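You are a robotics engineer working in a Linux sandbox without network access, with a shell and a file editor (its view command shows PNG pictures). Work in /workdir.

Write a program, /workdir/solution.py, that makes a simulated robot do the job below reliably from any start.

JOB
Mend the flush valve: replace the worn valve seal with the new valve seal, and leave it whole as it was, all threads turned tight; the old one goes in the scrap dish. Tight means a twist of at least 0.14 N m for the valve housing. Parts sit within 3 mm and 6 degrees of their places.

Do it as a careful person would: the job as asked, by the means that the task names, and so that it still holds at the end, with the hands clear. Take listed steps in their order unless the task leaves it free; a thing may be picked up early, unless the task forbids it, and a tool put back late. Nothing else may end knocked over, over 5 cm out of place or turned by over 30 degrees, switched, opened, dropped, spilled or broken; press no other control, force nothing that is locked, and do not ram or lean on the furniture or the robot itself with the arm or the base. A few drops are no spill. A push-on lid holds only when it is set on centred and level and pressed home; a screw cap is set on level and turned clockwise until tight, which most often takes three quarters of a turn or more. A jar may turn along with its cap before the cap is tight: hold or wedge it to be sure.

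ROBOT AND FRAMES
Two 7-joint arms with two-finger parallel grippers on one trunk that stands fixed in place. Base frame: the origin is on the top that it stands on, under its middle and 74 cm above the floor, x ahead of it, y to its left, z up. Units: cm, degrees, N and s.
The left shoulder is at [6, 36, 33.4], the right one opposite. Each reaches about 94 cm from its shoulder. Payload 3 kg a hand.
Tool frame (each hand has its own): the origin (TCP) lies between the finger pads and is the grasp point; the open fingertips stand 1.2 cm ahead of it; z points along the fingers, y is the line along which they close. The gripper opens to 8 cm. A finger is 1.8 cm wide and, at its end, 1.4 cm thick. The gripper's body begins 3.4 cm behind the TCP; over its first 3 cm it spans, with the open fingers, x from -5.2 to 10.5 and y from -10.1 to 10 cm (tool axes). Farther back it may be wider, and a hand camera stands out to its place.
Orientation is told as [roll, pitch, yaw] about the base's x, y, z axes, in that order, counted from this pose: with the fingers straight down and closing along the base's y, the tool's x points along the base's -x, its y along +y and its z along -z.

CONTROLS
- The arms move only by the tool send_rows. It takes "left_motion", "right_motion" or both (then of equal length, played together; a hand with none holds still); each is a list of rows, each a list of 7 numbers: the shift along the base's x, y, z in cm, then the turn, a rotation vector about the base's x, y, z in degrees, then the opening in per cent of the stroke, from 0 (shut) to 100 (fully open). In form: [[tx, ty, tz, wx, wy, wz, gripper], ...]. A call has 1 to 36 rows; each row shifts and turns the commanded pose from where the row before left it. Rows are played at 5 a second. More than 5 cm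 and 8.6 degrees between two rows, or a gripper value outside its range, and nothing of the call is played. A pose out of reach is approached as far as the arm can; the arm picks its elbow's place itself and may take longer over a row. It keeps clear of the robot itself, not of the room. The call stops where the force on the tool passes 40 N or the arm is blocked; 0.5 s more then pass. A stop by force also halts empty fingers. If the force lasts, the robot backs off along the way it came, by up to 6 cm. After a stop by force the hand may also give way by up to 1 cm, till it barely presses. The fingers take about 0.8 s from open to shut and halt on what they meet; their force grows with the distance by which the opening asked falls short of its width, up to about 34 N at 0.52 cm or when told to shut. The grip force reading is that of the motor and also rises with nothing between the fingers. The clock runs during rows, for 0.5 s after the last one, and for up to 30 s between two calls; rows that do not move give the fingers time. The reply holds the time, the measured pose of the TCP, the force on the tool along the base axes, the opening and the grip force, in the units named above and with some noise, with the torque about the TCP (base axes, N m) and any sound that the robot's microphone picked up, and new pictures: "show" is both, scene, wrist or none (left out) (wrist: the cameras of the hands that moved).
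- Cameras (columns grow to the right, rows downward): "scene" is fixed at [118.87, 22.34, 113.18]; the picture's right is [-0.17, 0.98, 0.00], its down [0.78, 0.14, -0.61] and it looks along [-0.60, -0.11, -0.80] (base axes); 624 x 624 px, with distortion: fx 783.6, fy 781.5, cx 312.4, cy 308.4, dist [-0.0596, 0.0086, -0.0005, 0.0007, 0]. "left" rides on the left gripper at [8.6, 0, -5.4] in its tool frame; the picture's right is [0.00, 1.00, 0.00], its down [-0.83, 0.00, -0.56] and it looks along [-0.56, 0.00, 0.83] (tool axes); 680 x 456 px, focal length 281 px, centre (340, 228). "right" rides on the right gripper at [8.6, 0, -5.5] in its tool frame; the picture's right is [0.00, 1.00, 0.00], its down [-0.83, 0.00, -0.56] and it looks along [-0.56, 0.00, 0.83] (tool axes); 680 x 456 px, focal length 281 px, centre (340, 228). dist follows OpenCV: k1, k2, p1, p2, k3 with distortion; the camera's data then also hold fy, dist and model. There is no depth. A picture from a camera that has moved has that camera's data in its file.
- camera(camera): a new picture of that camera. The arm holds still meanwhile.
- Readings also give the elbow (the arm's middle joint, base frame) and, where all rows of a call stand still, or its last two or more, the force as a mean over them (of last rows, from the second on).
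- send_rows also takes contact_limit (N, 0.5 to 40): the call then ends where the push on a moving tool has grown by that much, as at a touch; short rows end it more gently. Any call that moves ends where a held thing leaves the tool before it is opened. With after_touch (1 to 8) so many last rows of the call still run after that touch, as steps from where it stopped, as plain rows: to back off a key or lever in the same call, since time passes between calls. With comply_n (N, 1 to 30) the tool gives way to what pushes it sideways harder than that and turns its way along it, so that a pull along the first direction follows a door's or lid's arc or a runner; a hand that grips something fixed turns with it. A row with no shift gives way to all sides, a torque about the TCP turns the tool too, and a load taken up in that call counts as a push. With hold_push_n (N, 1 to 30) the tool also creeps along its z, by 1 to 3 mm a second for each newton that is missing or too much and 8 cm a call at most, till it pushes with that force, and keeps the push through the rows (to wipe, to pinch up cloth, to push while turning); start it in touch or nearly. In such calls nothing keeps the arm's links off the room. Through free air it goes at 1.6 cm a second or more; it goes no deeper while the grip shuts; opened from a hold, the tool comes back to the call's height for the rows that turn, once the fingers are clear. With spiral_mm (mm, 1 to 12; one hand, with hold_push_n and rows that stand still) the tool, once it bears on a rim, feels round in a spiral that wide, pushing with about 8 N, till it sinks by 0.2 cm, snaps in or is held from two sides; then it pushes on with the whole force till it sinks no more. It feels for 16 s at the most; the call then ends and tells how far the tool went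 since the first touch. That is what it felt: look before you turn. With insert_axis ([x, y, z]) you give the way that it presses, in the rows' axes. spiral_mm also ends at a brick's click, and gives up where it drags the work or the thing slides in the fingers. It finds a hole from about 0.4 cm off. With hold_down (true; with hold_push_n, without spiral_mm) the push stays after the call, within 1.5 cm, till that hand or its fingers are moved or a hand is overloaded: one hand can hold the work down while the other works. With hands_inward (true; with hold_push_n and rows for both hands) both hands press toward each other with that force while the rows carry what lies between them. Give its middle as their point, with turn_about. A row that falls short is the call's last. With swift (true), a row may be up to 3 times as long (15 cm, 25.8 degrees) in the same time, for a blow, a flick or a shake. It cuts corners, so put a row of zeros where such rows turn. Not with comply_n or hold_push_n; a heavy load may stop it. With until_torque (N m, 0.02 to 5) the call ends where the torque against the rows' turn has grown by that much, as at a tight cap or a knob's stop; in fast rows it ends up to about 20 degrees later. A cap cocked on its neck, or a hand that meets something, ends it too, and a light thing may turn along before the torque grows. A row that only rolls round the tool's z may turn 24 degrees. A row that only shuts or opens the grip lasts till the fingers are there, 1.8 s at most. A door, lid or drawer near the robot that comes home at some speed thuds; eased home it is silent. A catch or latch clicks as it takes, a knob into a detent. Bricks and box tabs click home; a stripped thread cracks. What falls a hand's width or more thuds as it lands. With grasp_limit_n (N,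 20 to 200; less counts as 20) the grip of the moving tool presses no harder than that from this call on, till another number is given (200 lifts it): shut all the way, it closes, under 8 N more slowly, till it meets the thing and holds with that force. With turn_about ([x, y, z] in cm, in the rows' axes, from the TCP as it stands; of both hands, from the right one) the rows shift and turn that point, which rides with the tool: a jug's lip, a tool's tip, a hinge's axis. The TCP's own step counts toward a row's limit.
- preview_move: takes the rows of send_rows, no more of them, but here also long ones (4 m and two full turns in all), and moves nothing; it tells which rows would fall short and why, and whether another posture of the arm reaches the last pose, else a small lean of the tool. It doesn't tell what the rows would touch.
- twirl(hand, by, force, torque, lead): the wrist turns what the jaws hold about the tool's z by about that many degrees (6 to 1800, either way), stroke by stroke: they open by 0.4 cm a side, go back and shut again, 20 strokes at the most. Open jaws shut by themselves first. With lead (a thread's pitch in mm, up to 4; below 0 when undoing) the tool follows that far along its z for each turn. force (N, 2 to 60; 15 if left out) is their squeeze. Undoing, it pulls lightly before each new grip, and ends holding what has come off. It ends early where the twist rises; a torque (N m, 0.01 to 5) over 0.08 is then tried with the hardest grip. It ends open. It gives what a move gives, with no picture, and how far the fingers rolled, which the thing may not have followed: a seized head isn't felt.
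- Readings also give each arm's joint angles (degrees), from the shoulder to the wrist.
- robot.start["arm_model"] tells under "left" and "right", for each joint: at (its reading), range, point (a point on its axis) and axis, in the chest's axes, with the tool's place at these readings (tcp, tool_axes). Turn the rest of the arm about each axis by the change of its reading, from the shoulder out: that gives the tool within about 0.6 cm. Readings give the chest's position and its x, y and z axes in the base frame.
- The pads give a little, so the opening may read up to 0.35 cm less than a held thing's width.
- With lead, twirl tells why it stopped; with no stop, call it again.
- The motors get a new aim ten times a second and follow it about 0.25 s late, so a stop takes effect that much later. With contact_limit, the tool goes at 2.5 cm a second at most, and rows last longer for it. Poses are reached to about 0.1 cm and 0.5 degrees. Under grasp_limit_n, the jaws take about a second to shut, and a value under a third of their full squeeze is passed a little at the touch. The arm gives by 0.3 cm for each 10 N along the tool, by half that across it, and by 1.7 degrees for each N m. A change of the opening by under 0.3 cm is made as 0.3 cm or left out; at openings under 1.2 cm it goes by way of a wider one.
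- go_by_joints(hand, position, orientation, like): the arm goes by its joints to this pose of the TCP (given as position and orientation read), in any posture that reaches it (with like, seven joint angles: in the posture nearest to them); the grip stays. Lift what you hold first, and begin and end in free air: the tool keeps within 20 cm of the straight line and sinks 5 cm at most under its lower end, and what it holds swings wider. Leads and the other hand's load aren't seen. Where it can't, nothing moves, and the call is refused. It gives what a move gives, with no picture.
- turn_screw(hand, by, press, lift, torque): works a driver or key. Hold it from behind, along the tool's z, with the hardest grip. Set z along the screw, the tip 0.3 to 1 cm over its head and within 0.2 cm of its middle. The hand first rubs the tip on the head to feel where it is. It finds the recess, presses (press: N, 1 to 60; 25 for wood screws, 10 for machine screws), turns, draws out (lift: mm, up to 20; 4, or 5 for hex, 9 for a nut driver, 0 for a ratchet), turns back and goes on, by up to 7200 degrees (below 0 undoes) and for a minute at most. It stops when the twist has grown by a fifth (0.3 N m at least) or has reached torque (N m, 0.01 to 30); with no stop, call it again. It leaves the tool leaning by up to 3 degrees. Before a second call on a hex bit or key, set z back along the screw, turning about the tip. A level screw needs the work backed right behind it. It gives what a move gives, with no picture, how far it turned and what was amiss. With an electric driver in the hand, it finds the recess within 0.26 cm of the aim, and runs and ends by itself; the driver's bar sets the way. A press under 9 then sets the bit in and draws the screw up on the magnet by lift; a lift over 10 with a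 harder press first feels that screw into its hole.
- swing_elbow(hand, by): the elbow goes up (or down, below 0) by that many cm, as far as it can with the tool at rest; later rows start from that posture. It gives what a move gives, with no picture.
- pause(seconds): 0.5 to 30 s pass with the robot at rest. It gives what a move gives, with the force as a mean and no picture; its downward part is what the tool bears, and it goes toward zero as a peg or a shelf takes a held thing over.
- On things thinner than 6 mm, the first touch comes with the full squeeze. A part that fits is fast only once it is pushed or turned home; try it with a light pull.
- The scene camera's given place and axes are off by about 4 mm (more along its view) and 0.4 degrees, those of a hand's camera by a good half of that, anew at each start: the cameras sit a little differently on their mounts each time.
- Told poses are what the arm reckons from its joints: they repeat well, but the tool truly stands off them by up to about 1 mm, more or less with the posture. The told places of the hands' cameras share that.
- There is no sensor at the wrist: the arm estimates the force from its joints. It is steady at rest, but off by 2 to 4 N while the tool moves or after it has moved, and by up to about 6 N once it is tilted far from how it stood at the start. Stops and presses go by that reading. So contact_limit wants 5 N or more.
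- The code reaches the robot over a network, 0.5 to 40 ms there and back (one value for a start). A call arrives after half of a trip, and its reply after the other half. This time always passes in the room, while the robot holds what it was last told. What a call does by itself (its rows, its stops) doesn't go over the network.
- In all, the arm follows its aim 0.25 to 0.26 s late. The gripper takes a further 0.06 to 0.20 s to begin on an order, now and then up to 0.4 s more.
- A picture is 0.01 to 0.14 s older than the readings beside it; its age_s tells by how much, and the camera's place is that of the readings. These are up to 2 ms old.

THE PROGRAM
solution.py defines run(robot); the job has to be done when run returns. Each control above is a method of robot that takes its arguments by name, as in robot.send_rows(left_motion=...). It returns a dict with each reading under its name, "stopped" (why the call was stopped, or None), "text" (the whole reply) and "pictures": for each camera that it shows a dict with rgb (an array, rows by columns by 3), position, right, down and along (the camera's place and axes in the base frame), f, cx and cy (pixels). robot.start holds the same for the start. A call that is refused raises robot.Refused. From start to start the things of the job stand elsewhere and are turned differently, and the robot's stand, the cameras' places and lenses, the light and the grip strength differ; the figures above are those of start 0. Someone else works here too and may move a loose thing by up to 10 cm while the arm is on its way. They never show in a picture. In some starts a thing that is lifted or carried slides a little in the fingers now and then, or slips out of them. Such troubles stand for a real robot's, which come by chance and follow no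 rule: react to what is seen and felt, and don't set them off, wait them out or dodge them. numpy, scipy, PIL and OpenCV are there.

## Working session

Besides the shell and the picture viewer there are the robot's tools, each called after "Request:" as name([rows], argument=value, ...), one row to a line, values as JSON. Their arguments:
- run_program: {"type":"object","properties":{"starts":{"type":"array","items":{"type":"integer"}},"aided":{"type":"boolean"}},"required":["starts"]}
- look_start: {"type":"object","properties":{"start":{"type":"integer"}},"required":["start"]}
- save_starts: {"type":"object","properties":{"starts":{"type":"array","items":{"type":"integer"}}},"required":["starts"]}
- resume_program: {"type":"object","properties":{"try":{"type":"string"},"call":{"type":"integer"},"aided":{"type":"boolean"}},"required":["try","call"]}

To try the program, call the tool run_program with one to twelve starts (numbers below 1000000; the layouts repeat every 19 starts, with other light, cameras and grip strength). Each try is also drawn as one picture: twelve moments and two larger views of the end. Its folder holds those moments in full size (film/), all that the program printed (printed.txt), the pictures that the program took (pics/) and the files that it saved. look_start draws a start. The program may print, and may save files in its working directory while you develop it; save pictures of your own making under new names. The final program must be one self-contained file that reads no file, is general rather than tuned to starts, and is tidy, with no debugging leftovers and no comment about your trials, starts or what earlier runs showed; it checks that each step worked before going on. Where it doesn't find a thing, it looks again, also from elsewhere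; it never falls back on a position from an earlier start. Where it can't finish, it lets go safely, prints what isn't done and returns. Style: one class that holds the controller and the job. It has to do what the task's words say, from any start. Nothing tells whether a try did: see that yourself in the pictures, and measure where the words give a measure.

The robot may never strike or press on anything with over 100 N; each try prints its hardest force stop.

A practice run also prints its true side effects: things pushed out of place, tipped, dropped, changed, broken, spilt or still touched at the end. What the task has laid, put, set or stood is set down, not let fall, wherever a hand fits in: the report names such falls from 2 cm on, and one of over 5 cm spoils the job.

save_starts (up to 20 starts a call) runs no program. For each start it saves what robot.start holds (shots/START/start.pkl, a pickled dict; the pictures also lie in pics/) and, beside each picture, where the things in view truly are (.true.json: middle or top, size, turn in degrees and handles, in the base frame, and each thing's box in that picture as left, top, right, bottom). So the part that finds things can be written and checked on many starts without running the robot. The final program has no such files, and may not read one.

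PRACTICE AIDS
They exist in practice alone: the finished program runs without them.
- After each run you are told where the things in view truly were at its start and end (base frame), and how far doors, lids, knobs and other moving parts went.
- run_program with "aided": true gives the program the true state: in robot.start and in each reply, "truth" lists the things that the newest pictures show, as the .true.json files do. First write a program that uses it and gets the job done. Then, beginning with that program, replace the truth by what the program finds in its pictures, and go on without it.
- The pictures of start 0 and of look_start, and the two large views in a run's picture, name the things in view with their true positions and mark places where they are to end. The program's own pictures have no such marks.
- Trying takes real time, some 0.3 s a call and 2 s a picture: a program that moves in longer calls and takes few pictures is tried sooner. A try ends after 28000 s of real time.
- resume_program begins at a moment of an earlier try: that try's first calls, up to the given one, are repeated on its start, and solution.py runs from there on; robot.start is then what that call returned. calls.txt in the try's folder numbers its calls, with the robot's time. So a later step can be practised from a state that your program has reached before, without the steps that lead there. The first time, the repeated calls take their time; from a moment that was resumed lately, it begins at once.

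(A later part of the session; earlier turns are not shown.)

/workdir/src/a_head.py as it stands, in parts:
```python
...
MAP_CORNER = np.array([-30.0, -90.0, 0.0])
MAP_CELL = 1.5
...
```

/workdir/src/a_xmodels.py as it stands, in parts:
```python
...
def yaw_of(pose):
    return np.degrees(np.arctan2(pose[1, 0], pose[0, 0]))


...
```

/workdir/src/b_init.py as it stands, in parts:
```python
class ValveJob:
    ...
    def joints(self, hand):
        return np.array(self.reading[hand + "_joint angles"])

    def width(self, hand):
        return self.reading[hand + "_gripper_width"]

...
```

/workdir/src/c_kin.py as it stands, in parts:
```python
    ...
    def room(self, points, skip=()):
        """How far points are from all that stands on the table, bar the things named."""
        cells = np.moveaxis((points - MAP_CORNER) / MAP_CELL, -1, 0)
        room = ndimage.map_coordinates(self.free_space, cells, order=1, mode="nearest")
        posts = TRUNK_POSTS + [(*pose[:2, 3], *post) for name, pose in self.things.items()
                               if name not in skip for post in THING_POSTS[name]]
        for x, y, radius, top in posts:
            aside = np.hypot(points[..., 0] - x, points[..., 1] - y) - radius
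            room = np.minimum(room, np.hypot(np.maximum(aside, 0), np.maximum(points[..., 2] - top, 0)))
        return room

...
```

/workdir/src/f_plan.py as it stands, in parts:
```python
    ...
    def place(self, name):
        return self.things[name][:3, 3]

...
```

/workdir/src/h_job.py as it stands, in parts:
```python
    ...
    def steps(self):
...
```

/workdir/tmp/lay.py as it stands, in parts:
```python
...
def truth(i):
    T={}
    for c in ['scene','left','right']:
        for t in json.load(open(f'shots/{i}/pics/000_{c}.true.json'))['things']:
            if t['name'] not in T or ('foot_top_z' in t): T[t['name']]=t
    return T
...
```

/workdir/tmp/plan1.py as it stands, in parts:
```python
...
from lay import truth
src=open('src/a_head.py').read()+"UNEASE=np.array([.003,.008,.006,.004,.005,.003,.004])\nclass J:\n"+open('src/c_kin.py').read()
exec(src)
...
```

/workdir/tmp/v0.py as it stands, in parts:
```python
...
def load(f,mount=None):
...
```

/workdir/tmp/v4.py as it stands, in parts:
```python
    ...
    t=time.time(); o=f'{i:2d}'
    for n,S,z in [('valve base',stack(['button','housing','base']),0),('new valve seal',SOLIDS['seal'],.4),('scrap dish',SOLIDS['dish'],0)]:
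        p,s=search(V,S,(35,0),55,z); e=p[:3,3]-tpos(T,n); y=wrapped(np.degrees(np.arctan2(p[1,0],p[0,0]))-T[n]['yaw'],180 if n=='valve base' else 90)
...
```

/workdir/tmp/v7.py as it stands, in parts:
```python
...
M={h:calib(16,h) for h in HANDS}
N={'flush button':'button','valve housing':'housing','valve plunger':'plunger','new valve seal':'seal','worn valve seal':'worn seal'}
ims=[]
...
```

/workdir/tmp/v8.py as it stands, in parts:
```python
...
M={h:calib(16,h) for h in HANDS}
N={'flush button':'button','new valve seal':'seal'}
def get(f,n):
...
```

```bash
cd /workdir; cat src/f_plan.py src/g_hand.py
```

```text
    # ------------------------------------------------------------------ choosing how and where

    def place(self, name):
        return self.things[name][:3, 3]

    def either_hand(self, paths, hands=HANDS, **conditions):
        """Options for these paths while the other hand waits, the easiest first."""
        options = [option for hand in hands
                   for option in self.options(hand, paths, self.resting[OTHER[hand]], **conditions)]
        return sorted(options, key=self.effort)

    def grip_options(self, name, pose, lean=0.0, hands=HANDS):
        """Ways to grip a thing that stands in this pose, numbered by their turn about it."""
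        kind = "base" if name == "valve" and "housing" not in self.stack else name
        lift = 18 - pose[2, 3] if pose[2, 3] > 2 else 12
        paths = [down_to(grip_pose(kind, pose[:3, 3], yaw_of(pose) + turn, lean), lift) for turn in AZIMUTHS]
        return self.either_hand(paths, hands, skip=(name, "valve" if pose[2, 3] > 2 else "tray"))

    def carry_option(self, name, target, leans=(0,), keep_yaw=False):
        """The way to grip a loose thing so that the same hand can stand it at the target."""
        for lean in leans:
            ends = {(end["hand"], end["number"] * keep_yaw): end["merit"]
                    for end in self.grip_options(name, target, lean)[::-1]}
            starts = [(self.effort(start) - ends[key], start)
                      for start in self.grip_options(name, self.things[name], lean)
                      if (key := (start["hand"], start["number"] * keep_yaw)) in ends]
            if starts:
                return min(starts, key=lambda item: item[0])[1]
        return None

    def twist_options(self, place):
        """Ways to come down on the housing and turn it by a stroke, anticlockwise."""
        grips = grip_pose("valve", at_height(place, 0), AZIMUTHS)
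        paths = [np.concatenate([down_to(grip, 16), line(grip, turned(grip, STROKE), turn_step=24)])
                 for grip in grips]
        return self.either_hand(paths, skip=("valve",))

    def partner_paths(self, part, place, azimuth):
        """How the pulling hand may come down on a part, given the azimuth of the holding hand."""
        turns, lean = ((-40, -20, 0, 20, 40), 0) if part == "button" else ((160, 180, 200), 45)
        return [down_to(grip_pose(part, at_height(place, SEATS[part]), azimuth + turn, lean), 21 - SEATS[part])
                for turn in turns]

    def pairing(self, part, place):
        """The best options for one hand to hold the valve at a place while the other pulls a part."""
        close = dict(skip=("valve",), close_work=True)
        paths = [polyline(*holder_poses(place, azimuth, 7), holder_poses(place, azimuth, 12.6)[2])
                 for azimuth in AZIMUTHS]
        pairs = []
        for hand in HANDS:
            for hold in self.options(hand, paths, **close):
                partner = self.partner_paths(part, place, AZIMUTHS[hold["number"]])
                for pull in self.options(OTHER[hand], partner, self.balls(hand, hold["trace"][::2]), **close):
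                    pairs.append((dict(hold, other=self.balls(pull["hand"], pull["trace"])), pull))
        return max(pairs, key=lambda pair: pair[0]["merit"] + pair[1]["merit"], default=None)

    def elbow_room(self, place):
        """The least margin of the work that is still to be done on a valve at this place."""
        pairs = [self.pairing(part, place) for part in ("button", "worn seal") if part in self.stack]
        twists = self.twist_options(place)
        if None in pairs or not twists:
            return -1.0
        return min([max(twist["margin"] for twist in twists)] + [o["margin"] for pair in pairs for o in pair])

    def free_spots(self, name, near, wanted):
        """Bare places on the table for a thing, the roomiest and nearest first."""
        cells = np.argwhere(self.inland[::2, ::2] > 8) * 2
        spots = np.pad(cells * MAP_CELL, ((0, 0), (0, 1))) + MAP_CORNER
        room = self.room(spots, skip=(name,))
        merits = np.minimum(room, wanted) - 0.15 * np.linalg.norm(spots - at_height(near, 0), axis=1)
        chosen = []
        for i in np.argsort(-merits):
            if room[i] > THING_POSTS[name][0][0] + 4 and all(np.linalg.norm(spots[i] - s) > 5 for s in chosen):
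                chosen.append(spots[i])
                yield make_pose(spots[i], np.eye(3))

    # ------------------------------------------------------------------ handling

    def hover(self, name, plan):
        """Bring a hand over a thing by a plan, which is made anew while the thing is found moved."""
        for _ in range(4):
            option = plan()
            if option is None:
                raise RuntimeError(f"no hand has room to work at the {name}")
            self.rest(OTHER[option["hand"]])
            self.travel(option)
            if self.look(option["hand"], name) < 1.2:
                return option
        raise RuntimeError(f"the {name} does not stay in its place")

    def close_on(self, hand, kind):
        self.jaws(hand, 0)
        if abs(self.width(hand) - GRIPS[kind][1]) > (0.7 if "seal" in kind else 0.4):
            raise RuntimeError(f"the {hand} hand has missed the {kind}")

    def grasp(self, option, name, kind, seat=0.0):
        """Come down from above on a thing, or on a part that sits that high on it, and grip it."""
        hand, (azimuth, lean) = option["hand"], stance(option["path"][0])
        grip_height, width, height = GRIPS[kind]
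        self.jaws(hand, width + 2.2)
        over = max(self.place(name)[2] + seat + height, ROD_TIP * (name == "valve")) + 3
        self.move(hand, lifted_to(grip_pose(kind, self.place(name), azimuth, lean), over), 2)
        if self.look(hand, name) > 1.2:
            raise RuntimeError(f"the {name} has moved")
        goal = grip_pose(kind, self.place(name) + UP * seat, azimuth, lean)
        self.move(hand, lifted_to(goal, over - 1), 1)
        self.creep(hand, shifted(goal, UP * 0.6))
        self.feel(hand, goal, 7, 0.2)
        self.close_on(hand, kind)

    def take(self, hand, name, pose):
        """Note that the hand has a thing, which stands in this pose, between its fingers."""
        self.loads[hand] = dict(name=name, grip=np.linalg.inv(self.pose(hand)) @ pose)
        if name not in ("valve", "worn seal"):
            self.learn_load(self.snap(hand))

    def pick(self, name, plan):
        """Lift a loose thing; tells with which hand."""
        option = self.hover(name, plan)
        hand = option["hand"]
        self.grasp(option, name, "base" if name == "valve" and "housing" not in self.stack else name)
        self.take(hand, name, self.things[name])
        del self.things[name]
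        self.move(hand, shifted(self.aim[hand], UP * 12), 2)
        return hand

    def carrying(self, name):
        return next((hand for hand in HANDS if self.loads[hand] and self.loads[hand]["name"] == name), None)

    def put_options(self, hand, target, turns=AZIMUTHS, lift=12, skip=()):
        """Ways for the hand to bring what it carries down to the target, turned by any of these."""
        to_tool = np.linalg.inv(self.loads[hand]["grip"])
        paths = [down_to(turned(target, turn) @ to_tool, lift) for turn in turns]
        return self.either_hand(paths, (hand,), skip=skip)

    def tool_over(self, hand, foot):
        """The hand's pose that has its load upright on this place, turned as it is now."""
        grip = self.loads[hand]["grip"]
        return make_pose(foot, spin(UP, yaw_of(self.aim[hand] @ grip))) @ np.linalg.inv(grip)

    def let_go(self, hand):
        self.bear(hand, 0)
        self.jaws(hand, max(self.width(hand), GRIPS[self.loads[hand]["name"]][1]) + 1.6)
        self.loads[hand] = None
        self.aim[hand] = self.pose(hand)

    def set_down(self, hand, foot):
        """Stand what the hand carries on the place below it, and see that it stands."""
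        load = self.loads[hand]
        self.check_load(self.snap(hand))
        goal = self.tool_over(hand, foot)
        self.move(hand, shifted(goal, UP * 3), 2)
        self.creep(hand, shifted(goal, UP * 1.0))
        if not self.feel(hand, shifted(goal, -UP), 5):
            raise RuntimeError(f"nothing bears the {load['name']}")
        self.things[load["name"]] = make_pose(foot, spin(UP, yaw_of(self.pose(hand) @ load["grip"])))
        self.let_go(hand)
        self.move(hand, shifted(self.aim[hand], UP * 12), 2)
        self.look(hand, load["name"])

    def park(self, hand):
        """Stand what the hand carries where it is in the way of nothing that is still to do."""
        name, valve = self.loads[hand]["name"], self.place("valve")
        needed = min(self.elbow_room(valve), 2) - 0.5
        over_seat = shifted(self.things["valve"], UP * SEATS[name])
        for target in itertools.islice(self.free_spots(name, valve, 13), 40):
            options = self.put_options(hand, target)
            self.things[name] = target
            fine = (options and self.elbow_room(valve) >= needed and self.carry_option(name, over_seat)
                    and ("seal" not in self.things or self.seal_option()))
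            del self.things[name]
            if fine:
                self.rest(OTHER[hand])
                self.travel(options[0])
                return self.set_down(hand, target[:3, 3])
        raise RuntimeError(f"there is no place for the {name}")

    def seal_option(self):
        """A way to lift the new seal, with the hand leaning no more than it must."""
        for lean in (0, 20, 40, -20, 55):
            for option in self.grip_options("seal", self.things["seal"], lean):
                return option
        return None

    def withdraw(self, hand):
        """Take a hand up and out from between the things, letting go of all but its load."""
        self.aim[hand] = self.pose(hand)
        azimuth, lean = stance(self.aim[hand])
        if not self.loads[hand] and self.opening[hand] == 0:
            self.bear(hand, 0)
            self.jaws(hand, self.width(hand) + 1.6)
        if lean > 70 and self.aim[hand][2, 3] < 16:
            gap = (self.place("valve") - self.aim[hand][:3, 3]) @ heading(azimuth)
            self.move(hand, shifted(self.aim[hand], -heading(azimuth) * max(12 - gap, 0)), 1.5)
        foot = self.aim[hand] @ (self.loads[hand]["grip"] if self.loads[hand] else np.eye(4))
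        if foot[2, 3] < 17:
            self.move(hand, shifted(self.aim[hand], UP * (19 - foot[2, 3])), 1.5)
```

```bash
cd /workdir; cat src/h_job.py; cat dev/s1.py; cat tmp/build.sh tmp/out.sh tmp/p5.py
```

```text
    # ------------------------------------------------------------------ the steps of the job

    def survey(self):
        """Look over the table with both hands, find the things and map the rest."""
        for hand in HANDS:
            self.move(hand, lifted_to(self.aim[hand], 44))
        self.rest("left")
        views = []
        for shift in ((0, 0, 0), (8, 10, 4), (-6, 16, 0)):
            for hand in ("right", "left"):
                own = []
                for lookout in LOOKOUTS:
                    self.go_to(hand, hand_pose(on_side(hand, np.add(lookout, shift)), AZIMUTHS, 34))
                    own.append(self.snap(hand))
                self.rest(hand)
                self.calibrate(hand, own)
                views += own
            missing = [name for name in ("valve", "seal", "dish") if not self.spot(views, name, (35, 0), 55)]
            if not missing:
                self.things["tray"], self.home = self.things["seal"], self.things["valve"]
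                return self.chart(views)
        raise RuntimeError(f"the {missing[0]} is nowhere to be seen")

    def shift_valve(self, target, keep_yaw):
        if not self.carrying("valve"):
            self.pick("valve", lambda: self.carry_option("valve", target, (0, 15, 30), keep_yaw))
        hand = self.carrying("valve")
        options = self.put_options(hand, target, (-8, 0, 8) if keep_yaw else AZIMUTHS)
        if not options:
            raise RuntimeError("the valve cannot be stood there")
        self.travel(options[0])
        self.set_down(hand, target[:3, 3])

    def make_room(self):
        """Move the valve if both hands cannot work on it where it stands."""
        if "valve" in self.things and self.elbow_room(self.place("valve")) >= 0.5:
            return
        sites = []
        for target in itertools.islice(self.free_spots("valve", (42, 0), 16), 40):
            margin = self.elbow_room(target[:3, 3])
            if margin > 0 and (self.carrying("valve") or self.carry_option("valve", target, (0, 15, 30))):
                sites.append((margin, target))
                if margin > 2.5:
                    break
        if not sites:
            raise RuntimeError("there is no room to work on the valve")
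        self.shift_valve(max(sites, key=lambda site: site[0])[1], False)

    def meet(self, part, first):
        """Bring the first of the holding (0) and the pulling (1) hand to the valve; tells both options."""
        pair = []

        def plan():
            self.make_room()
            pair[:] = self.pairing(part, self.place("valve")) or (None, None)
            return pair[first]

        self.hover("valve", plan)
        return pair

    def swept(self, option):
        """The balls of an arm along a path that it is about to follow."""
        trace, _ = self.follow(option["hand"], self.joints(option["hand"])[None], option["path"][None])
        return self.balls(option["hand"], trace[0])

    def hold_valve(self, hand, azimuth, kind, height):
        """From behind the valve, grip its housing or its rod with a level hand."""
        self.jaws(hand, GRIPS[kind][1] + 2)
        self.move(hand, holder_poses(self.place("valve"), azimuth, height)[1], 2)
        if self.look(hand, "valve") > 1.2:
            raise RuntimeError("the valve has moved")
        goal = holder_poses(self.place("valve"), azimuth, height)[2]
        self.move(hand, shifted(goal, -4.5 * heading(azimuth)), 2)
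        self.creep(hand, goal)
        self.close_on(hand, kind)

    def pull_button(self):
        """One hand holds the housing down while the other pulls the button off."""
        if "button" in self.stack:
            hold, _ = self.meet("button", 0)
            holder, azimuth = hold["hand"], AZIMUTHS[hold["number"]]
            self.hold_valve(holder, azimuth, "housing", 7)
            hand, paths = OTHER[holder], self.partner_paths("button", self.place("valve"), azimuth)
            options = self.options(hand, paths, self.standing(holder), skip=("valve",), close_work=True)
            if not options:
                raise RuntimeError("the second hand has no room")
            self.travel(options[0])
            self.grasp(options[0], "valve", "button", SEATS["button"])
            seated = shifted(self.things["valve"], UP * SEATS["button"])
            grip = np.linalg.inv(self.pose(hand)) @ seated
            self.nudge(hand, 4.5, 0.15)
            self.close_on(hand, "button")
            self.aim[hand] = self.pose(hand)
            self.take(hand, "button", self.aim[hand] @ grip)
            del self.stack["button"]
            self.withdraw(hand)
            self.withdraw(holder)
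        self.put_aside("button")

    def put_aside(self, part):
        hand = self.carrying(part)
        if hand:
            self.rest(OTHER[hand])
            self.park(hand)

    def stroke(self, hand, degrees, push, rate=16, **options):
        """Turn the gripped housing while pressing the valve on the table; tells how far it went."""
        start = self.aim[hand]
        self.bear(hand, push)
        goal = turned(self.aim[hand], degrees)
        stopped = self.send(hand, line(self.aim[hand], goal, turn_step=rate), **options)
        if stopped and "torque" not in stopped:
            raise RuntimeError(f"the {hand} hand was stopped in a turn: {stopped}")
        return turn_between(start, self.aim[hand])[2]

    def regrip(self, hand, azimuth):
        """Open round the housing, turn the hand to this azimuth and grip again."""
        self.bear(hand, 0)
        self.jaws(hand, 8)
        self.aim[hand] = self.pose(hand)
        goal = grip_pose("housing", at_height(self.aim[hand][:3, 3], self.stack["housing"]), azimuth)
        self.move(hand, goal)
        self.look(hand, "valve")
        self.move(hand, shifted(goal, at_height(self.place("valve") - goal[:3, 3], 0)))
        self.close_on(hand, "housing")

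    def wind(self, degrees):
        """Note how far the housing has been turned on, and so how high it stands."""
        self.screwed = max(self.screwed + degrees, -360)
        self.stack["housing"] = SEATS["housing"] + 0.6 * np.clip(1 - self.screwed / THREAD, 0, 1)

    def unscrew_housing(self):
        """Turn the housing off, pressing the valve on the table so that it does not turn along."""
        if "housing" in self.stack:
            option = self.hover("valve", lambda: next(iter(self.twist_options(self.place("valve"))), None))
            hand, azimuth = option["hand"], stance(option["path"][0])[0]
            self.grasp(option, "valve", "housing", self.stack["housing"])
            push = 24
            for _ in range(16):
                before, tight = yaw_of(self.things["valve"]), self.screwed > THREAD - 20
                went = self.stroke(hand, 40, push, 5) if tight else self.stroke(hand, STROKE, 8)
                self.regrip(hand, azimuth)
                self.wind(wrapped(yaw_of(self.things["valve"]) - before) - went)
                push = 33
                if self.screwed < -30:
                    self.take(hand, "housing", shifted(self.things["valve"], UP * self.stack["housing"]))
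                    if not self.valve_follows(hand, 1.5):
                        break
                    self.loads[hand] = None
                    self.nudge(hand, -1.5)
                    self.screwed = 100
            else:
                raise RuntimeError("the housing does not come off")
            del self.stack["housing"]
            self.move(hand, shifted(self.aim[hand], UP * 14), 1)
        self.put_aside("housing")

    def lift_plunger(self):
        """Draw the plunger, with the float on it, off the rod."""
        if "plunger" in self.stack:
            def seated():
                return shifted(self.things["valve"], UP * SEATS["plunger"])

            option = self.hover("valve", lambda: next(iter(self.grip_options("plunger", seated())), None))
            hand = option["hand"]
            self.grasp(option, "valve", "plunger", SEATS["plunger"])
            self.take(hand, "plunger", seated())
            del self.stack["plunger"]
            self.move(hand, shifted(self.aim[hand], UP * 13), 1)
        self.put_aside("plunger")

    def pull_worn_seal(self):
        """Draw the worn seal up the rod, which the other hand holds first above and then below it."""
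        if "worn seal" not in self.stack:
            return
        hold, pull = self.meet("worn seal", 1)
        holder, hand, azimuth = hold["hand"], pull["hand"], AZIMUTHS[hold["number"]]
        hold["other"] = self.swept(pull)
        self.grasp(pull, "valve", "worn seal", self.stack["worn seal"])
        low = self.aim[hand]
        grip = np.linalg.inv(low) @ shifted(self.things["valve"], UP * self.stack["worn seal"])
        self.travel(hold)
        for height, reach in ((12.6, 9.0), (7.0, ROD_TIP + 2.0)):
            if self.stack["worn seal"] < reach - 0.8:
                self.hold_valve(holder, azimuth, "base", height)
                self.nudge(hand, reach + 0.5 - self.stack["worn seal"], 0.2)
                self.bear(hand, 0)
                self.stack["worn seal"] = (self.pose(hand) @ grip)[2, 3]
                self.close_on(hand, "worn seal")
                self.jaws(holder, 2.6)
                self.move(holder, holder_poses(self.place("valve"), azimuth, height)[1], 1.5)
        self.aim[hand] = self.pose(hand)
        self.take(hand, "worn seal", self.aim[hand] @ grip)
        del self.stack["worn seal"]
        self.withdraw(hand)
        self.withdraw(holder)

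    def scrap_worn_seal(self):
        """Lay the worn seal in the dish, by way of the table if that hand cannot get there."""
        def target():
            return shifted(self.things["dish"], UP * TRAY_FLOOR)

        hand = self.carrying("worn seal")
        if hand:
            self.rest(OTHER[hand])
        if hand and not self.put_options(hand, target(), skip=("dish",)):
            self.park(hand)
        if not self.carrying("worn seal"):
            hand = self.pick("worn seal", lambda: self.carry_option("worn seal", target(), (0, 20, 40)))
        self.hover("dish", lambda: next(iter(self.put_options(hand, target(), skip=("dish",))), None))
        azimuth, lean = stance(self.aim[hand])
        self.set_down(hand, target()[:3, 3] - heading(azimuth) * lean / 45)
        if np.linalg.norm((self.place("worn seal") - self.place("dish"))[:2]) > 3.5:
            raise RuntimeError("the worn seal is not in the dish")

    def bring(self, part, turn=None):
        """Carry a part to just over the tip of the rod, if need be at a given turn; tells the hand."""
        def seated():
            return turned(shifted(self.things["valve"], UP * SEATS[part]), turn or 0)

        def pick_plan():
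            return self.carry_option(part, seated(), keep_yaw=turn is not None) or self.carry_option(part, seated())

        def put_plan():
            ways = [self.put_options(hand, seated(), turns, 18 - SEATS[part], ("valve",))
                    for turns in ((AZIMUTHS,) if turn is None else ((0,), AZIMUTHS))]
            return next(itertools.chain(*ways), None)

        if part == "seal" and not self.carrying(part) and pick_plan() is None:
            self.park(self.pick(part, self.seal_option))
        hand = self.carrying(part) or self.pick(part, pick_plan)
        self.hover("valve", put_plan)
        for height in (1.6, 0.9, 0.4):
            self.move(hand, self.tool_over(hand, self.place("valve") + UP * (ROD_TIP + height)), 0.5)
        return hand

    def foot_height(self, hand):
        return (self.pose(hand) @ self.loads[hand]["grip"])[2, 3]

    def sink(self, hand, height, limit, step=0.15):
        """Lower the load's foot to this height, unless it takes too much; tells where it got."""
        drop = self.foot_height(hand) - height
        self.feel(hand, shifted(self.aim[hand], -UP * drop), limit, step)
        self.nudge(hand, 0)
        return self.foot_height(hand)

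    def thread_on(self, hand, height, limit):
        """Get the load over the tip of the rod down to this height, feeling round if it catches."""
        if self.sink(hand, height - limit / 2 / STIFFNESS, limit) < height + 0.4:
            return
        self.bear(hand, 2)
        self.send(hand, self.aim[hand][None].repeat(3, 0), hold_push_n=9, spiral_mm=5)
        self.aim[hand] = self.pose(hand)
        if self.sink(hand, height - limit / 2 / STIFFNESS, limit) > height + 0.4:
            raise RuntimeError(f"the {self.loads[hand]['name']} does not go on the rod")

    def leave_on(self, hand, height):
        self.stack[self.loads[hand]["name"]] = height
        self.let_go(hand)
        self.withdraw(hand)
        self.look(hand, "valve")

    def fit_seal(self):
        """Push the new seal on the rod as far as the hand can; the plunger takes it home."""
        if "seal" not in self.stack:
            hand = self.bring("seal")
            self.thread_on(hand, 11.0, 26)
            self.bear(hand, 0)
            self.leave_on(hand, self.foot_height(hand))

    def fit_plunger(self):
        if "plunger" not in self.stack:
            hand = self.bring("plunger")
            self.thread_on(hand, 12.9, 7)
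            self.sink(hand, SEATS["plunger"] - 2.5, 30, 0.2)
            self.bear(hand, 3)
            self.check_load(self.snap(hand))
            self.stack["seal"] = self.foot_height(hand) - GRIPS["seal"][2]
            if self.stack["seal"] > SEATS["seal"] + 0.35:
                raise RuntimeError("the seal has not gone home")
            self.stack["seal"] = SEATS["seal"]
            self.leave_on(hand, SEATS["plunger"])

    def set_housing_on(self):
        if "housing" not in self.stack:
            hand = self.bring("housing")
            self.sink(hand, 5.0, 9, 0.45)
            if self.sink(hand, 1.8, 8) > 3.3:
                raise RuntimeError("the housing does not go down on its thread")
            self.screwed = 0
            self.leave_on(hand, SEATS["housing"] + 0.6)

    def tighten_housing(self):
        """Turn the housing on till it is tight, and prove the twist with a last slow turn."""
        option = self.hover("valve", lambda: next(iter(self.twist_options(self.place("valve"))), None))
        hand, azimuth = option["hand"], stance(option["path"][-1])[0]
        self.grasp(option, "valve", "housing", self.stack["housing"])
        for _ in range(16):
            before = yaw_of(self.things["valve"])
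            self.regrip(hand, azimuth)
            went = self.stroke(hand, -STROKE, 22, 10, until_torque=0.25)
            self.wind(wrapped(yaw_of(self.things["valve"]) - before) - went)
            if went > 2 - STROKE and self.screwed > THREAD - 150:
                self.regrip(hand, azimuth)
                self.bear(hand, 24)
                slack = self.reading[hand + "_ft_torque"][2]
                self.stroke(hand, -6, 24, 1.5)
                self.nudge(hand, 0)
                if self.reading[hand + "_ft_torque"][2] - slack > 0.2:
                    self.stack["housing"] = SEATS["housing"]
                    self.withdraw(hand)
                    self.look(hand, "valve")
                    return
        raise RuntimeError("the housing does not get tight")

    def fit_button(self):
        """Press the button on until it snaps, or holds when it is pulled."""
        hand = self.bring("button", 0)
        self.thread_on(hand, SEATS["button"] + 0.5, 9)
        self.heard = ""
        self.sink(hand, SEATS["button"] - 2, 30, 0.1)
        self.bear(hand, 0)
        if "snap" not in self.heard:
            if not self.valve_follows(hand, 1.2):
                raise RuntimeError("the button does not hold")
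            self.nudge(hand, -1.2)
        self.leave_on(hand, SEATS["button"])

    def return_valve(self):
        """Stand the valve back as it stood, if the work has moved or turned it."""
        if "valve" in self.things:
            off = np.linalg.inv(self.home) @ self.things["valve"]
            if np.linalg.norm(off[:2, 3]) < 3 and abs(yaw_of(off)) < 18:
                return
        self.shift_valve(self.home, True)

    def clear_hands(self):
        for hand in HANDS:
            self.withdraw(hand)
        for hand in HANDS:
            self.rest(hand)

    def steps(self):
        return [("look over the table", self.survey),
                ("pull the button off", self.pull_button),
                ("unscrew the housing", self.unscrew_housing),
                ("lift the plunger off", self.lift_plunger),
                ("pull the worn seal off", self.pull_worn_seal),
                ("lay the worn seal in the scrap dish", self.scrap_worn_seal),
                ("put the new seal on", self.fit_seal),
                ("push the seal home with the plunger", self.fit_plunger),
                ("set the housing on", self.set_housing_on),
                ("turn the housing tight", self.tighten_housing),
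                ("press the button on", self.fit_button),
                ("stand the valve back in its place", self.return_valve),
                ("take the hands clear", self.clear_hands)]

import pickle, time
class Dev(ValveJob):
    def shot(s,c,name):
        r=s.robot.camera(camera=c); s.reading.update(r); d=dict(r['pictures'][c])
        d['state']={k:v for k,v in s.reading.items() if k not in('pictures','arm_model','truth')}; d['truth']=r.get('truth')
        pickle.dump(d,open(f'{name}.pkl','wb'))
    def glide(s,hand,poses):
        tr,_=s.follow(hand,s.joints(hand)[None],poses[None])
        super().glide(hand,poses)
        if abs(s.joints(hand)-tr[0,-1]).max()>6: print('glide',hand,len(poses),'t',s.reading['clock'],s.pose(hand)[:3,3],'err',np.round(s.pose(hand)[:3,3]-poses[-1][:3,3],2),'q',s.joints(hand),'dq',np.round(s.joints(hand)-tr[0,-1]))
    def change_posture(s,o):
        print('POSTURE',o['hand'],s.joints(o['hand']),'->',np.round(o['trace'][0]))
        super().change_posture(o)
def run(robot):
    j=Dev(robot); t0=time.time()
    for h in HANDS: j.move(h,lifted_to(j.pose(h),44))
    j.rest('left')
    for h in HANDS[::-1]:
        for k,spot in enumerate(LOOKOUTS):
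            try:
                j.go_to(h,hand_pose(on_side(h,spot),AZIMUTHS,34))
                j.shot(h,f'{h}{k}')
            except RuntimeError as e: print('FAIL',h,k,e)
        j.rest(h)
    j.shot('scene','scene')
    print('real',time.time()-t0)
#!/bin/bash
cd /workdir; cat src/[a-y]_*.py ${1:-src/z_run.py} > solution.py; python -m py_compile solution.py && wc -l solution.py
#!/bin/bash
d=$(ls -d /workdir/runs/* | tail -1); echo $d; grep -v "^     \[.stopped" $d/printed.txt | sed 's/stopped in row \([0-9]*\).*got/STOP\1/' | cut -c1-${1:-200}; tail -1 $d/calls.txt
import types
exec(open('tmp/v0.py').read())
exec(''.join(open(f).read() for f in sorted(glob.glob('src/[b-y]_*.py'))))
def make(i):
    s=pickle.load(open(f'shots/{i}/start.pkl','rb'))
    j=ValveJob(types.SimpleNamespace(start=s))
    M={h:calib(i,h) for h in HANDS}
    V=[load(f'surv/{i}/{h}{k}.pkl',M) for h in HANDS for k in range(3)]
    for n in("valve","seal","dish"): assert j.spot(V,n,(35,0),55)
    j.things['tray']=j.home=j.things['seal']; j.chart(V)
    j.reading.update(pickle.load(open(f'surv/{i}/scene.pkl','rb'))['state'])
    j.resting={h:j.standing(h) for h in HANDS}
    return j
if __name__=='__main__':
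  for i in map(int,sys.argv[1:] or range(19)):
    j=make(i); t=time.time(); V=j.place('valve')
    o=f'{i} V {V[:2]} room {j.elbow_room(V):.1f}'
    for p in('button','worn seal'):
        r=j.pairing(p,V); o+=f' | {p[:4]} '+(f"H {r[0]['hand']} {AZIMUTHS[r[0]['number']]:.0f} {r[0]['margin']:.1f} {r[1]['margin']:.1f}" if r else '-')
    s=j.seal_option(); o+=' | seal '+(f"{s['hand']} lean {stance(s['path'][0])[1]:.0f} m {s['margin']:.1f}" if s else 'NONE')
    c=j.carry_option('seal',shifted(j.things['valve'],UP*3.4)); o+=' direct '+str(c and c['hand'])
    print(o,'t',round(time.time()-t,1))
```

```bash
cd /workdir; ls runs | tail -5; d=$(ls -d runs/* | tail -1); ls $d $d/pics | head -40; head -5 $d/calls.txt; tail -3 $d/calls.txt; cat dev/xlib.py; cat tmp/lay.py; cat tmp/v0.py
```

```text
022_start13
022_start14
022_start16
022_start17
022_start18
runs/022_start18:
calls.txt
film
film.png
left0.pkl
left1.pkl
left2.pkl
pics
printed.txt
right0.pkl
right1.pkl
right2.pkl
scene.pkl
solution.py

runs/022_start18/pics:
000_left.json
000_left.png
000_right.json
000_right.png
000_scene.json
000_scene.png
006_right.json
006_right.png
009_right.json
009_right.png
011_right.json
011_right.png
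015_left.json
015_left.png
018_left.json
018_left.png
020_left.json
020_left.png
023_scene.json
023_scene.png
1 1.4 s send_rows
2 3.1 s send_rows
3 7.1 s send_rows
4 10.5 s send_rows
5 10.5 s camera
16 31.6 s camera
17 35.2 s send_rows
18 35.2 s camera
import numpy as np, cv2, json, pickle, time
from scipy.spatial.transform import Rotation as Rot
R0=np.diag([-1.,1.,-1.])
def rpy2R(o): return Rot.from_euler('xyz',o,degrees=True).as_matrix()@R0
def R2rpy(R): return Rot.from_matrix(R@R0.T).as_euler('xyz',degrees=True)
def tilted(yaw,tilt=0.,roll=0.):
    # camera side is -x at yaw 0; tilt>0 raises the camera side
    return (Rot.from_euler('z',yaw,degrees=True)*Rot.from_euler('y',tilt,degrees=True)*Rot.from_euler('x',roll,degrees=True)).as_matrix()@R0
class X:
    def __init__(s,robot):
        s.r=robot; s.last=robot.start; s.grip={h:(100. if robot.start[h+'_gripper_width']>7.8 else (0. if robot.start[h+'_grasp_force']>3 else robot.start[h+'_gripper_width']/.08)) for h in('left','right')}; s.n=0
        s.truth={}; s.upd(robot.start)
    def upd(s,r,tag=None,h=None):
        s.last=r
        for t in (r.get('truth') or []):
            if t['name'] not in s.truth or 'foot_top_z' in t: s.truth[t['name']]=t
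        if tag:
            print(tag,'t',r['clock'],'stop',r['stopped'],*[r.get(h+'_'+k) for k in('position','orientation','force','ft_torque','gripper_width','grasp_force','joint angles')])
            ex=[l for l in r['text'].split('\n') if not l.startswith(("left_","right_","chest","clock","left joints","right joints","stops so"))]
            if ex: print('    ',ex)
        return r
    def pos(s,h): return np.array(s.last[h+'_position'],float)
    def rot(s,h): return rpy2R(s.last[h+'_orientation'])
    def rows(s,h,p,R=None,g=None,v=4.,w=8.,settle=1):
        d=np.asarray(p,float)-s.pos(h)
        rv=np.zeros(3) if R is None else Rot.from_matrix(R@s.rot(h).T).as_rotvec(degrees=True)
        n=max(1,int(np.ceil(max(np.linalg.norm(d)/v,np.linalg.norm(rv)/w))))
        if g is not None: s.grip[h]=g
        return [[*(d/n),*(rv/n),s.grip[h]] for _ in range(n)]+[[0,0,0,0,0,0,s.grip[h]]]*settle
    def send(s,h,rows,tag='send',**k):
        rows=[[float(x) for x in r] for r in rows]
        for i in range(0,len(rows),36):
            r=s.upd(s.r.send_rows(**{h+'_motion':rows[i:i+36]},**k),tag,h)
            if r['stopped']: break
        return r
    def move(s,h,p,R=None,g=None,v=4.,w=8.,settle=1,tag='move',**k):
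        return s.send(h,s.rows(h,p,R,g,v,w,settle),tag,**k)
    def jaw(s,h,g,**k):
        s.grip[h]=g
        return s.send(h,[[0,0,0,0,0,0,g]]*2,k.pop('tag',None),**k)
    def look(s,c,name):
        r=s.r.camera(camera=c); p=r['pictures'][c]
        if 'left_position' in r: s.upd(r)
        d=dict(p); d['state']={k:v for k,v in s.last.items() if k not in('pictures',)}; d['truth']=r.get('truth')
        pickle.dump(d,open(f'{name}.pkl','wb'))
        cv2.imwrite(f'{name}.png',p['rgb'][:,:,::-1])
        return p
    def tr(s,*names):
        for n,t in s.truth.items():
            if not names or any(a in n for a in names): print('   T',n,t.get('centre'),t.get('size'),'yaw',t.get('yaw'),'tilt',t.get('tilt'),t.get('foot_top_z'))
    def goj(s,h,p,R,like=None):
        k={} if like is None else dict(like=[float(a) for a in like])
        return s.upd(s.r.go_by_joints(hand=h,position=[float(a) for a in p],orientation=[float(a) for a in R2rpy(R)],**k),'goj',h)
def side(az,th): return tilted(az+180,th)
def brief(x,*names):
    print('   T',' | '.join(f"{n.split()[-1]} {t['centre']} y{t['yaw']} t{t['tilt']} {t['foot_top_z']}" for n,t in x.truth.items() if any(a in n for a in names) and 'tilt' in t))
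import pickle,json,numpy as np,sys
def truth(i):
    T={}
    for c in ['scene','left','right']:
        for t in json.load(open(f'shots/{i}/pics/000_{c}.true.json'))['things']:
            if t['name'] not in T or ('foot_top_z' in t): T[t['name']]=t
    return T
if __name__=='__main__':
  for i in range(19):
    s=pickle.load(open(f'shots/{i}/start.pkl','rb'))
    T=truth(i)
    print(i,'L',s['left_position'],s['left_orientation'],'R',s['right_position'],s['right_orientation'],'cam',s['pictures']['scene']['position'], s['arm_model']['left']['point'][0], s['chest position'], s['pictures']['left']['f'],s['pictures']['left']['rgb'].shape)
    for k,t in T.items():
        if k in('valve housing','flush button'): continue
        print('    ',k,{a:b for a,b in t.items() if a not in('name','box','tilt')})
import pickle,glob,sys,time
sys.path[:0]=['tmp']
from lay import truth
exec(''.join(open(f).read() for f in sorted(glob.glob('src/a_*.py'))))
np.set_printoptions(precision=2,suppress=True,linewidth=200)
def toolpose(st,h):
    return make_pose(st[h+'_position'],Rotation.from_euler('xyz',st[h+'_orientation'],degrees=True).as_matrix()@FINGERS_DOWN)
def load(f,mount=None):
    p=pickle.load(open(f,'rb'))
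    R=np.array([p['right'],p['down'],p['along']]).T
    v=dict(camera=make_pose(p['position'],R),f=p['f'],centre=np.array([p['cx'],p['cy']]),rgb=p['rgb'],tint=tints(p['rgb']),p=p)
    st=p['state']; h=min(HANDS,key=lambda h:np.linalg.norm(placed(toolpose(st,h),np.array([8.6,0,-5.4]))-p['position']))
    v['hand']=h; v['tool']=toolpose(st,h); v['width']=st[h+'_gripper_width']
    if mount is not None: v['camera']=v['tool']@mount[h]@np.linalg.inv(v['tool'])@v['camera']
    v['hidden']=np.zeros(p['rgb'].shape[:2],np.uint8)
    for c in finger_solids(v['width']): cover(v['hidden'],v,placed(v['tool'],c))
    v['hidden']=cv2.dilate(v['hidden'],np.ones((5,5),np.uint8))
    return v
def tpos(T,n): 
    t=T[n]; return np.array((t.get('centre') or t.get('top'))[:2]+[0.])
def draw(v,solids,pose,im=None,z=1):
    if im is None: im=cv2.resize(v['rgb'][:,:,::-1],None,fx=z,fy=z,interpolation=cv2.INTER_CUBIC)
    for c,P,N in outlines(v,solids,pose):
        for u in project(v,placed(pose,P)): cv2.circle(im,tuple(np.round((u+.5)*z-.5).astype(int)),1,(0,255,0),-1)
    return im

def calib(i,h):
    vs=[load(f'surv/{i}/{h}{k}.pkl') for k in range(3)]
    v=dict(vs[0]); v['camera']=np.linalg.inv(v['tool'])@v['camera']; v['hidden']=v['hidden']*0
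    g=np.max([x['rgb'].mean(2) for x in vs],0).astype(np.float32)
    w=v['width']; pads=finger_solids(w)[:2]
    lo=np.median(lookup(g,project(v,np.array([p.mean(0) for p in pads])))); v['pad']=np.clip((lo+70-g)/50,0,1)
    gap=box((-1,1),(-w/2-.2,w/2+.2),(-.6,1.3))
    p=fit([v],[(None,gap)]+[('pad',c) for c in pads],np.eye(4),np.vstack([np.eye(6)[:3],np.r_[0,0,0,v['camera'][:3,2]]]),.4)
    return np.linalg.inv(p)
def stack(names):
    return [(c,P+UP*SEATS[n]) for n in names for c,P in SOLIDS[n]]
```

```bash
cd /workdir; cat > dev/d1.py <<'EOF'

import pickle, time, glob, traceback
np.set_printoptions(precision=2,suppress=True,linewidth=200)
TRUE={"valve":"valve base","seal":"new valve seal","worn seal":"worn valve seal","plunger":"valve plunger","housing":"valve housing","button":"flush button","dish":"scrap dish"}
class Proxy:
    def __init__(s,robot): s.r=robot; s.start=robot.start; s.Refused=robot.Refused; s.n=0; s.truth={}; s.upd(robot.start)
    def upd(s,r):
        for t in (r.get('truth') or []):
            if t['name'] not in s.truth or 'foot_top_z' in t: s.truth[t['name']]=t
    def __getattr__(s,k):
        def f(**a):
            r=getattr(s.r,k)(**a); s.n+=1; s.upd(r)
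            if k!='camera':
                h='left' if 'left_motion' in a or a.get('hand')=='left' else 'right'
                ex=' '.join(l for l in r['text'].split('\n') if not l.startswith(("left_","right_","chest","clock","left joints","right joints","stops so")))
                o={x:y for x,y in a.items() if not x.endswith('motion')}
                print(f"   .{s.n} {r['clock']:.0f}s {h[0]} {len(a.get(h+'_motion',[]))} {o or ''} p{r[h+'_position']} o{r[h+'_orientation']} f{r[h+'_force']} tz{r[h+'_ft_torque'][2]} w{r[h+'_gripper_width']} {ex[:260]}")
            return r
        return f
class Dev(ValveJob):
    def tr(s,name):
        t=s.robot.truth.get(TRUE.get(name))
        if not t or 'foot_top_z' not in t: return None
        return np.array([*t['centre'][:2],t['foot_top_z'][0]]),t['yaw'],t['tilt']
    def snap(s,hand):
        v=super().snap(hand)
        pickle.dump(dict({k:x for k,x in v.items() if k!='tint'},truth=dict(s.robot.truth),things=dict(s.things),stack=dict(s.stack),loads=pickle.loads(pickle.dumps(s.loads)),width=s.width(hand)),open(f'v{s.robot.n:03d}.pkl','wb'))
        return v
    def spot(s,views,name,around,radius):
        ok=super().spot(views,name,around,radius)
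        t=s.tr(name)
        if ok: print(f'  spot#{s.robot.n}',name,radius,s.place(name),round(yaw_of(s.things[name]),1),*(('err',s.place(name)-t[0],'yaw',t[1],'tilt',t[2]) if t else ()))
        else: print(f'  spot#{s.robot.n}',name,radius,'NOT FOUND',t)
        return ok
    def showload(s,view,tag):
        l=s.loads[view['hand']]; p=view['tool']@l['grip']; t=s.tr(l['name'])
        print(f'  {tag}#{s.robot.n}',l['name'],p[:3,3],'up',p[:2,2],*(('err',p[:3,3]-t[0],'yaw',round(yaw_of(p)),t[1],'tilt',t[2]) if t else ()))
    def learn_load(s,view): super().learn_load(view); s.showload(view,'learn')
    def check_load(s,view): super().check_load(view); s.showload(view,'check')
    def change_posture(s,o):
        print('  POSTURE',o['hand'],s.joints(o['hand']),'->',np.round(o['trace'][0])); super().change_posture(o)
    def key(s,r): return (r['clock'],*r['left_joint angles'],*r['right_joint angles'])
    def save(s,k):
        pickle.dump((s.key(s.reading),k,s.robot.n,s.robot.truth,{a:b for a,b in s.__dict__.items() if a not in('robot','reading')}),open(f'state_{k}.pkl','wb'))
def run(robot):
    p=Proxy(robot); first=0
    if robot.start['clock']>0:
        j=Dev.__new__(Dev); j.robot=p; j.reading=dict(robot.start); best=None
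        for f in sorted(glob.glob('/workdir/runs/*/state_*.pkl'))[::-1][:150]:
            d=pickle.load(open(f,'rb')); e=np.abs(np.subtract(d[0],j.key(robot.start)))[1:].max()+.1*abs(d[0][0]-robot.start['clock'])
            if best is None or e<best[0]: best=(e,f,d)
        print('resume',best[:2]); _,first,p.n,p.truth,state=best[2]; j.__dict__.update(state)
    else: j=Dev(p)
    for k,(title,step) in enumerate(j.steps()):
        if k<first: continue
        j.save(k); print('STEP',k,title,'call',p.n,'t',j.reading['clock'])
        try: step()
        except Exception:
            print(traceback.format_exc()); break
    for c in ('scene','left','right'): p.camera(camera=c)
EOF
tmp/build.sh dev/d1.py; cat > tmp/out.sh <<'EOF'
#!/bin/bash
# out.sh [run dir pattern] [all]
d=$(ls -d /workdir/runs/${1:-}* | tail -1); echo $d
if [ -n "$2" ]; then cat $d/printed.txt; else grep -v "^   \.[0-9]" $d/printed.txt; fi | sed 's/stopped in row \([0-9]*\).*got/STOP\1/' | cut -c1-${W:-220}; tail -1 $d/calls.txt
EOF
```

```text
1492 solution.py
```

Request:
run_program(starts=[16], aided=true)

```text
start 16: the program ran to its end; ended at 88 s after 43 calls; force stops 0; side effects: fv button is still touched; picture: runs/023_start16/film.png
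truly, at the start (base frame, cm): valve base middle [49.8, -15.3, 6.9], turned 46.0 degrees; new valve seal middle [39.6, -35.1, 1.1], turned 62.0 degrees; valve housing middle [49.8, -15.3, 7.3], turned 46.0 degrees; flush button middle [49.8, -15.3, 13.4], turned 46.0 degrees; scrap dish top [46.8, 24.8, 0.4], turned -105.0 degrees; spares tray middle [39.6, -35.1, 0.6], turned 62.0 degrees; scrap dish middle [46.8, 24.8, 1.1], turned 75.0 degrees; valve leaflet middle [22.7, 5.3, 13.3], turned 97.0 degrees
truly, at the end (base frame, cm): valve base middle [49.8, -15.3, 6.9], turned 46.0 degrees; new valve seal middle [39.6, -35.1, 1.1], turned 62.0 degrees; valve housing middle [49.8, -15.3, 7.3], turned 46.0 degrees; flush button middle [49.9, -15.3, 18.0], turned 46.0 degrees; scrap dish top [46.8, 24.8, 0.4], turned -105.0 degrees; spares tray middle [39.6, -35.1, 0.6], turned 62.0 degrees; valve leaflet middle [22.7, 5.3, 13.3], turned 97.0 degrees; yellow t-shirt middle [24.1, -59.9, 4.2], its own corners (two of the hem, then the upper outer ends) [[24.1, -67.3, 0.5], [22.7, -60.0, 0.5], [33.4, -54.6, 0.5], [15.6, -64.9, 0.5]], the middle of its top edge [25.0, -52.0, 1.1], 19% lying open; small washing basket middle [24.0, -60.0, 4.3], turned 0.0 degrees; scrap dish middle [46.8, 24.8, 1.1], turned 75.0 degrees
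-0.2, -99.9] f[0.1, -1.8, -0.1] tz0.02 w6.3 
  spot#29 valve 2 [ 49.89 -15.31   0.  ] 45.6 err [ 0.09 -0.01  0.  ] yaw 46.0 tilt 0
   .30 64s l 2  p[49.88, -15.3, 16.34] o[0.2, 0.2, -100.4] f[1.5, -1.6, 0.6] tz0.06 w6.3 
   .31 66s l 6 {'contact_limit': 8} p[49.87, -15.29, 14.45] o[0.2, 0.2, -99.9] f[0.6, -2.0, 3.2] tz0.26 w6.3 
   .32 67s l 4 {'contact_limit': 7} p[49.85, -15.35, 13.85] o[-0.1, -0.2, -99.9] f[-0.3, -1.0, 1.3] tz0.09 w6.3 
   .33 69s l 2  p[49.84, -15.36, 13.87] o[-0.1, -0.2, -99.9] f[0.0, -0.8, 1.2] tz0.09 w4.0 
   .34 76s l 33  p[49.89, -15.3, 18.5] o[-0.1, -0.2, -99.9] f[0.5, -1.2, -0.7] tz-0.01 w4.0 heard: pop
   .35 77s l 2  p[49.89, -15.3, 18.49] o[-0.1, -0.2, -99.9] f[0.6, -1.3, -0.7] tz0.0 w4.0 
  learn#36 button [ 49.92 -15.28  17.02] up [-0.  0.] err [ 0.02  0.02 -0.08] yaw 46 46.0 tilt 0
   .37 78s r 2  p[49.96, -15.55, 6.9] o[-118.0, 89.6, -178.0] f[-0.2, -1.4, 0.9] tz0.13 w7.05 
   .38 80s r 9  p[55.89, -25.75, 6.89] o[-115.9, 89.7, -175.8] f[0.3, 0.1, 0.4] tz0.26 w7.05 
   .39 83s r 10  p[55.85, -25.7, 19.08] o[-114.3, 89.7, -174.3] f[-0.5, -1.4, 0.6] tz0.11 w7.05 
   .40 88s r 21  p[24.99, -66.06, 46.04] o[0.2, -0.1, -15.0] f[-0.4, 1.2, 0.5] tz-0.07 w7.05 
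Traceback (most recent call last):
  File "solution.py", line 1489, in run
    try: step()
         ~~~~^^
  File "solution.py", line 1174, in pull_button
    self.put_aside("button")
    ~~~~~~~~~~~~~~^^^^^^^^^^
  File "solution.py", line 1180, in put_aside
    self.park(hand)
    ~~~~~~~~~^^^^^^
  File "solution.py", line 1052, in park
    self.travel(options[0])
    ~~~~~~~~~~~^^^^^^^^^^^^
  File "solution.py", line 659, in travel
    route = self.route(option) if attempt < 2 else None
            ~~~~~~~~~~^^^^^^^^
  File "solution.py", line 686, in route
    ends = np.minimum(self.margin(hand, joints[0], other), margins[:, -1])
                      ~~~~~~~~~~~^^^^^^^^^^^^^^^^^^^^^^^^
  File "solution.py", line 559, in margin
    spare = np.minimum(spare, self.room(foot + UP, skip) - THING_POSTS[load["name"]][0][0] - 1)
                              ~~~~~~~~~^^^^^^^^^^^^^^^^^
  File "solution.py", line 529, in room
    room = ndimage.map_coordinates(self.free_space, cells, order=1, mode="nearest")
RuntimeError: input and output rank must be > 0
```

```bash
cd /workdir; python - <<'EOF'
import re
p='src/c_kin.py'; s=open(p).read()
s=s.replace('''        cells = np.moveaxis((points - MAP_CORNER) / MAP_CELL, -1, 0)
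        room = ndimage.map_coordinates(self.free_space, cells, order=1, mode="nearest")
''','''        cells = ((points - MAP_CORNER) / MAP_CELL).reshape(-1, 3).T
        room = ndimage.map_coordinates(self.free_space, cells, order=1, mode="nearest").reshape(points.shape[:-1])
''')
open(p,'w').write(s)
p='dev/d1.py'; s=open(p).read()
s=s.replace("TRUE={","_log=open('log.txt','w'); _print=print\ndef print(*a): _print(*a,file=_log,flush=True)\nTRUE={")
s=s.replace("print(traceback.format_exc()); break","print(traceback.format_exc()); _print(title,traceback.format_exc()[-300:]); break")
open(p,'w').write(s)
EOF
sed -i 's/printed.txt/log.txt/g' tmp/out.sh; tmp/build.sh dev/d1.py; grep -v "^   \." runs/023_start16/printed.txt | head -12; ls runs/023_start16
```

```text
1494 solution.py
STEP 0 look over the table call 0 t 0.0
  spot#17 valve 55 [ 49.81 -15.32   0.  ] 46.7 err [ 0.01 -0.02  0.  ] yaw 46.0 tilt 0
  spot#17 seal 55 [ 39.66 -35.11   0.4 ] 0.0 err [ 0.06 -0.01  0.  ] yaw 62.0 tilt 0
  spot#17 dish 55 [46.73 24.81  0.  ] -14.5 err [-0.07  0.01  0.  ] yaw 75.0 tilt 0
STEP 1 pull the button off call 17 t 36.0
  spot#19 valve 2 [ 49.68 -15.21   0.  ] 46.6 err [-0.12  0.09  0.  ] yaw 46.0 tilt 0
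  spot#22 valve 2 [ 49.7  -15.24   0.  ] 46.1 err [-0.1   0.06  0.  ] yaw 46.0 tilt 0
  spot#29 valve 2 [ 49.89 -15.31   0.  ] 45.6 err [ 0.09 -0.01  0.  ] yaw 46.0 tilt 0
  learn#36 button [ 49.92 -15.28  17.02] up [-0.  0.] err [ 0.02  0.02 -0.08] yaw 46 46.0 tilt 0
Traceback (most recent call last):
  File "solution.py", line 1489, in run
    try: step()
calls.txt
film
film.png
pics
printed.txt
solution.py
state_0.pkl
state_1.pkl
v005.pkl
v007.pkl
v009.pkl
v012.pkl
v014.pkl
v016.pkl
v019.pkl
v022.pkl
v029.pkl
v036.pkl
```

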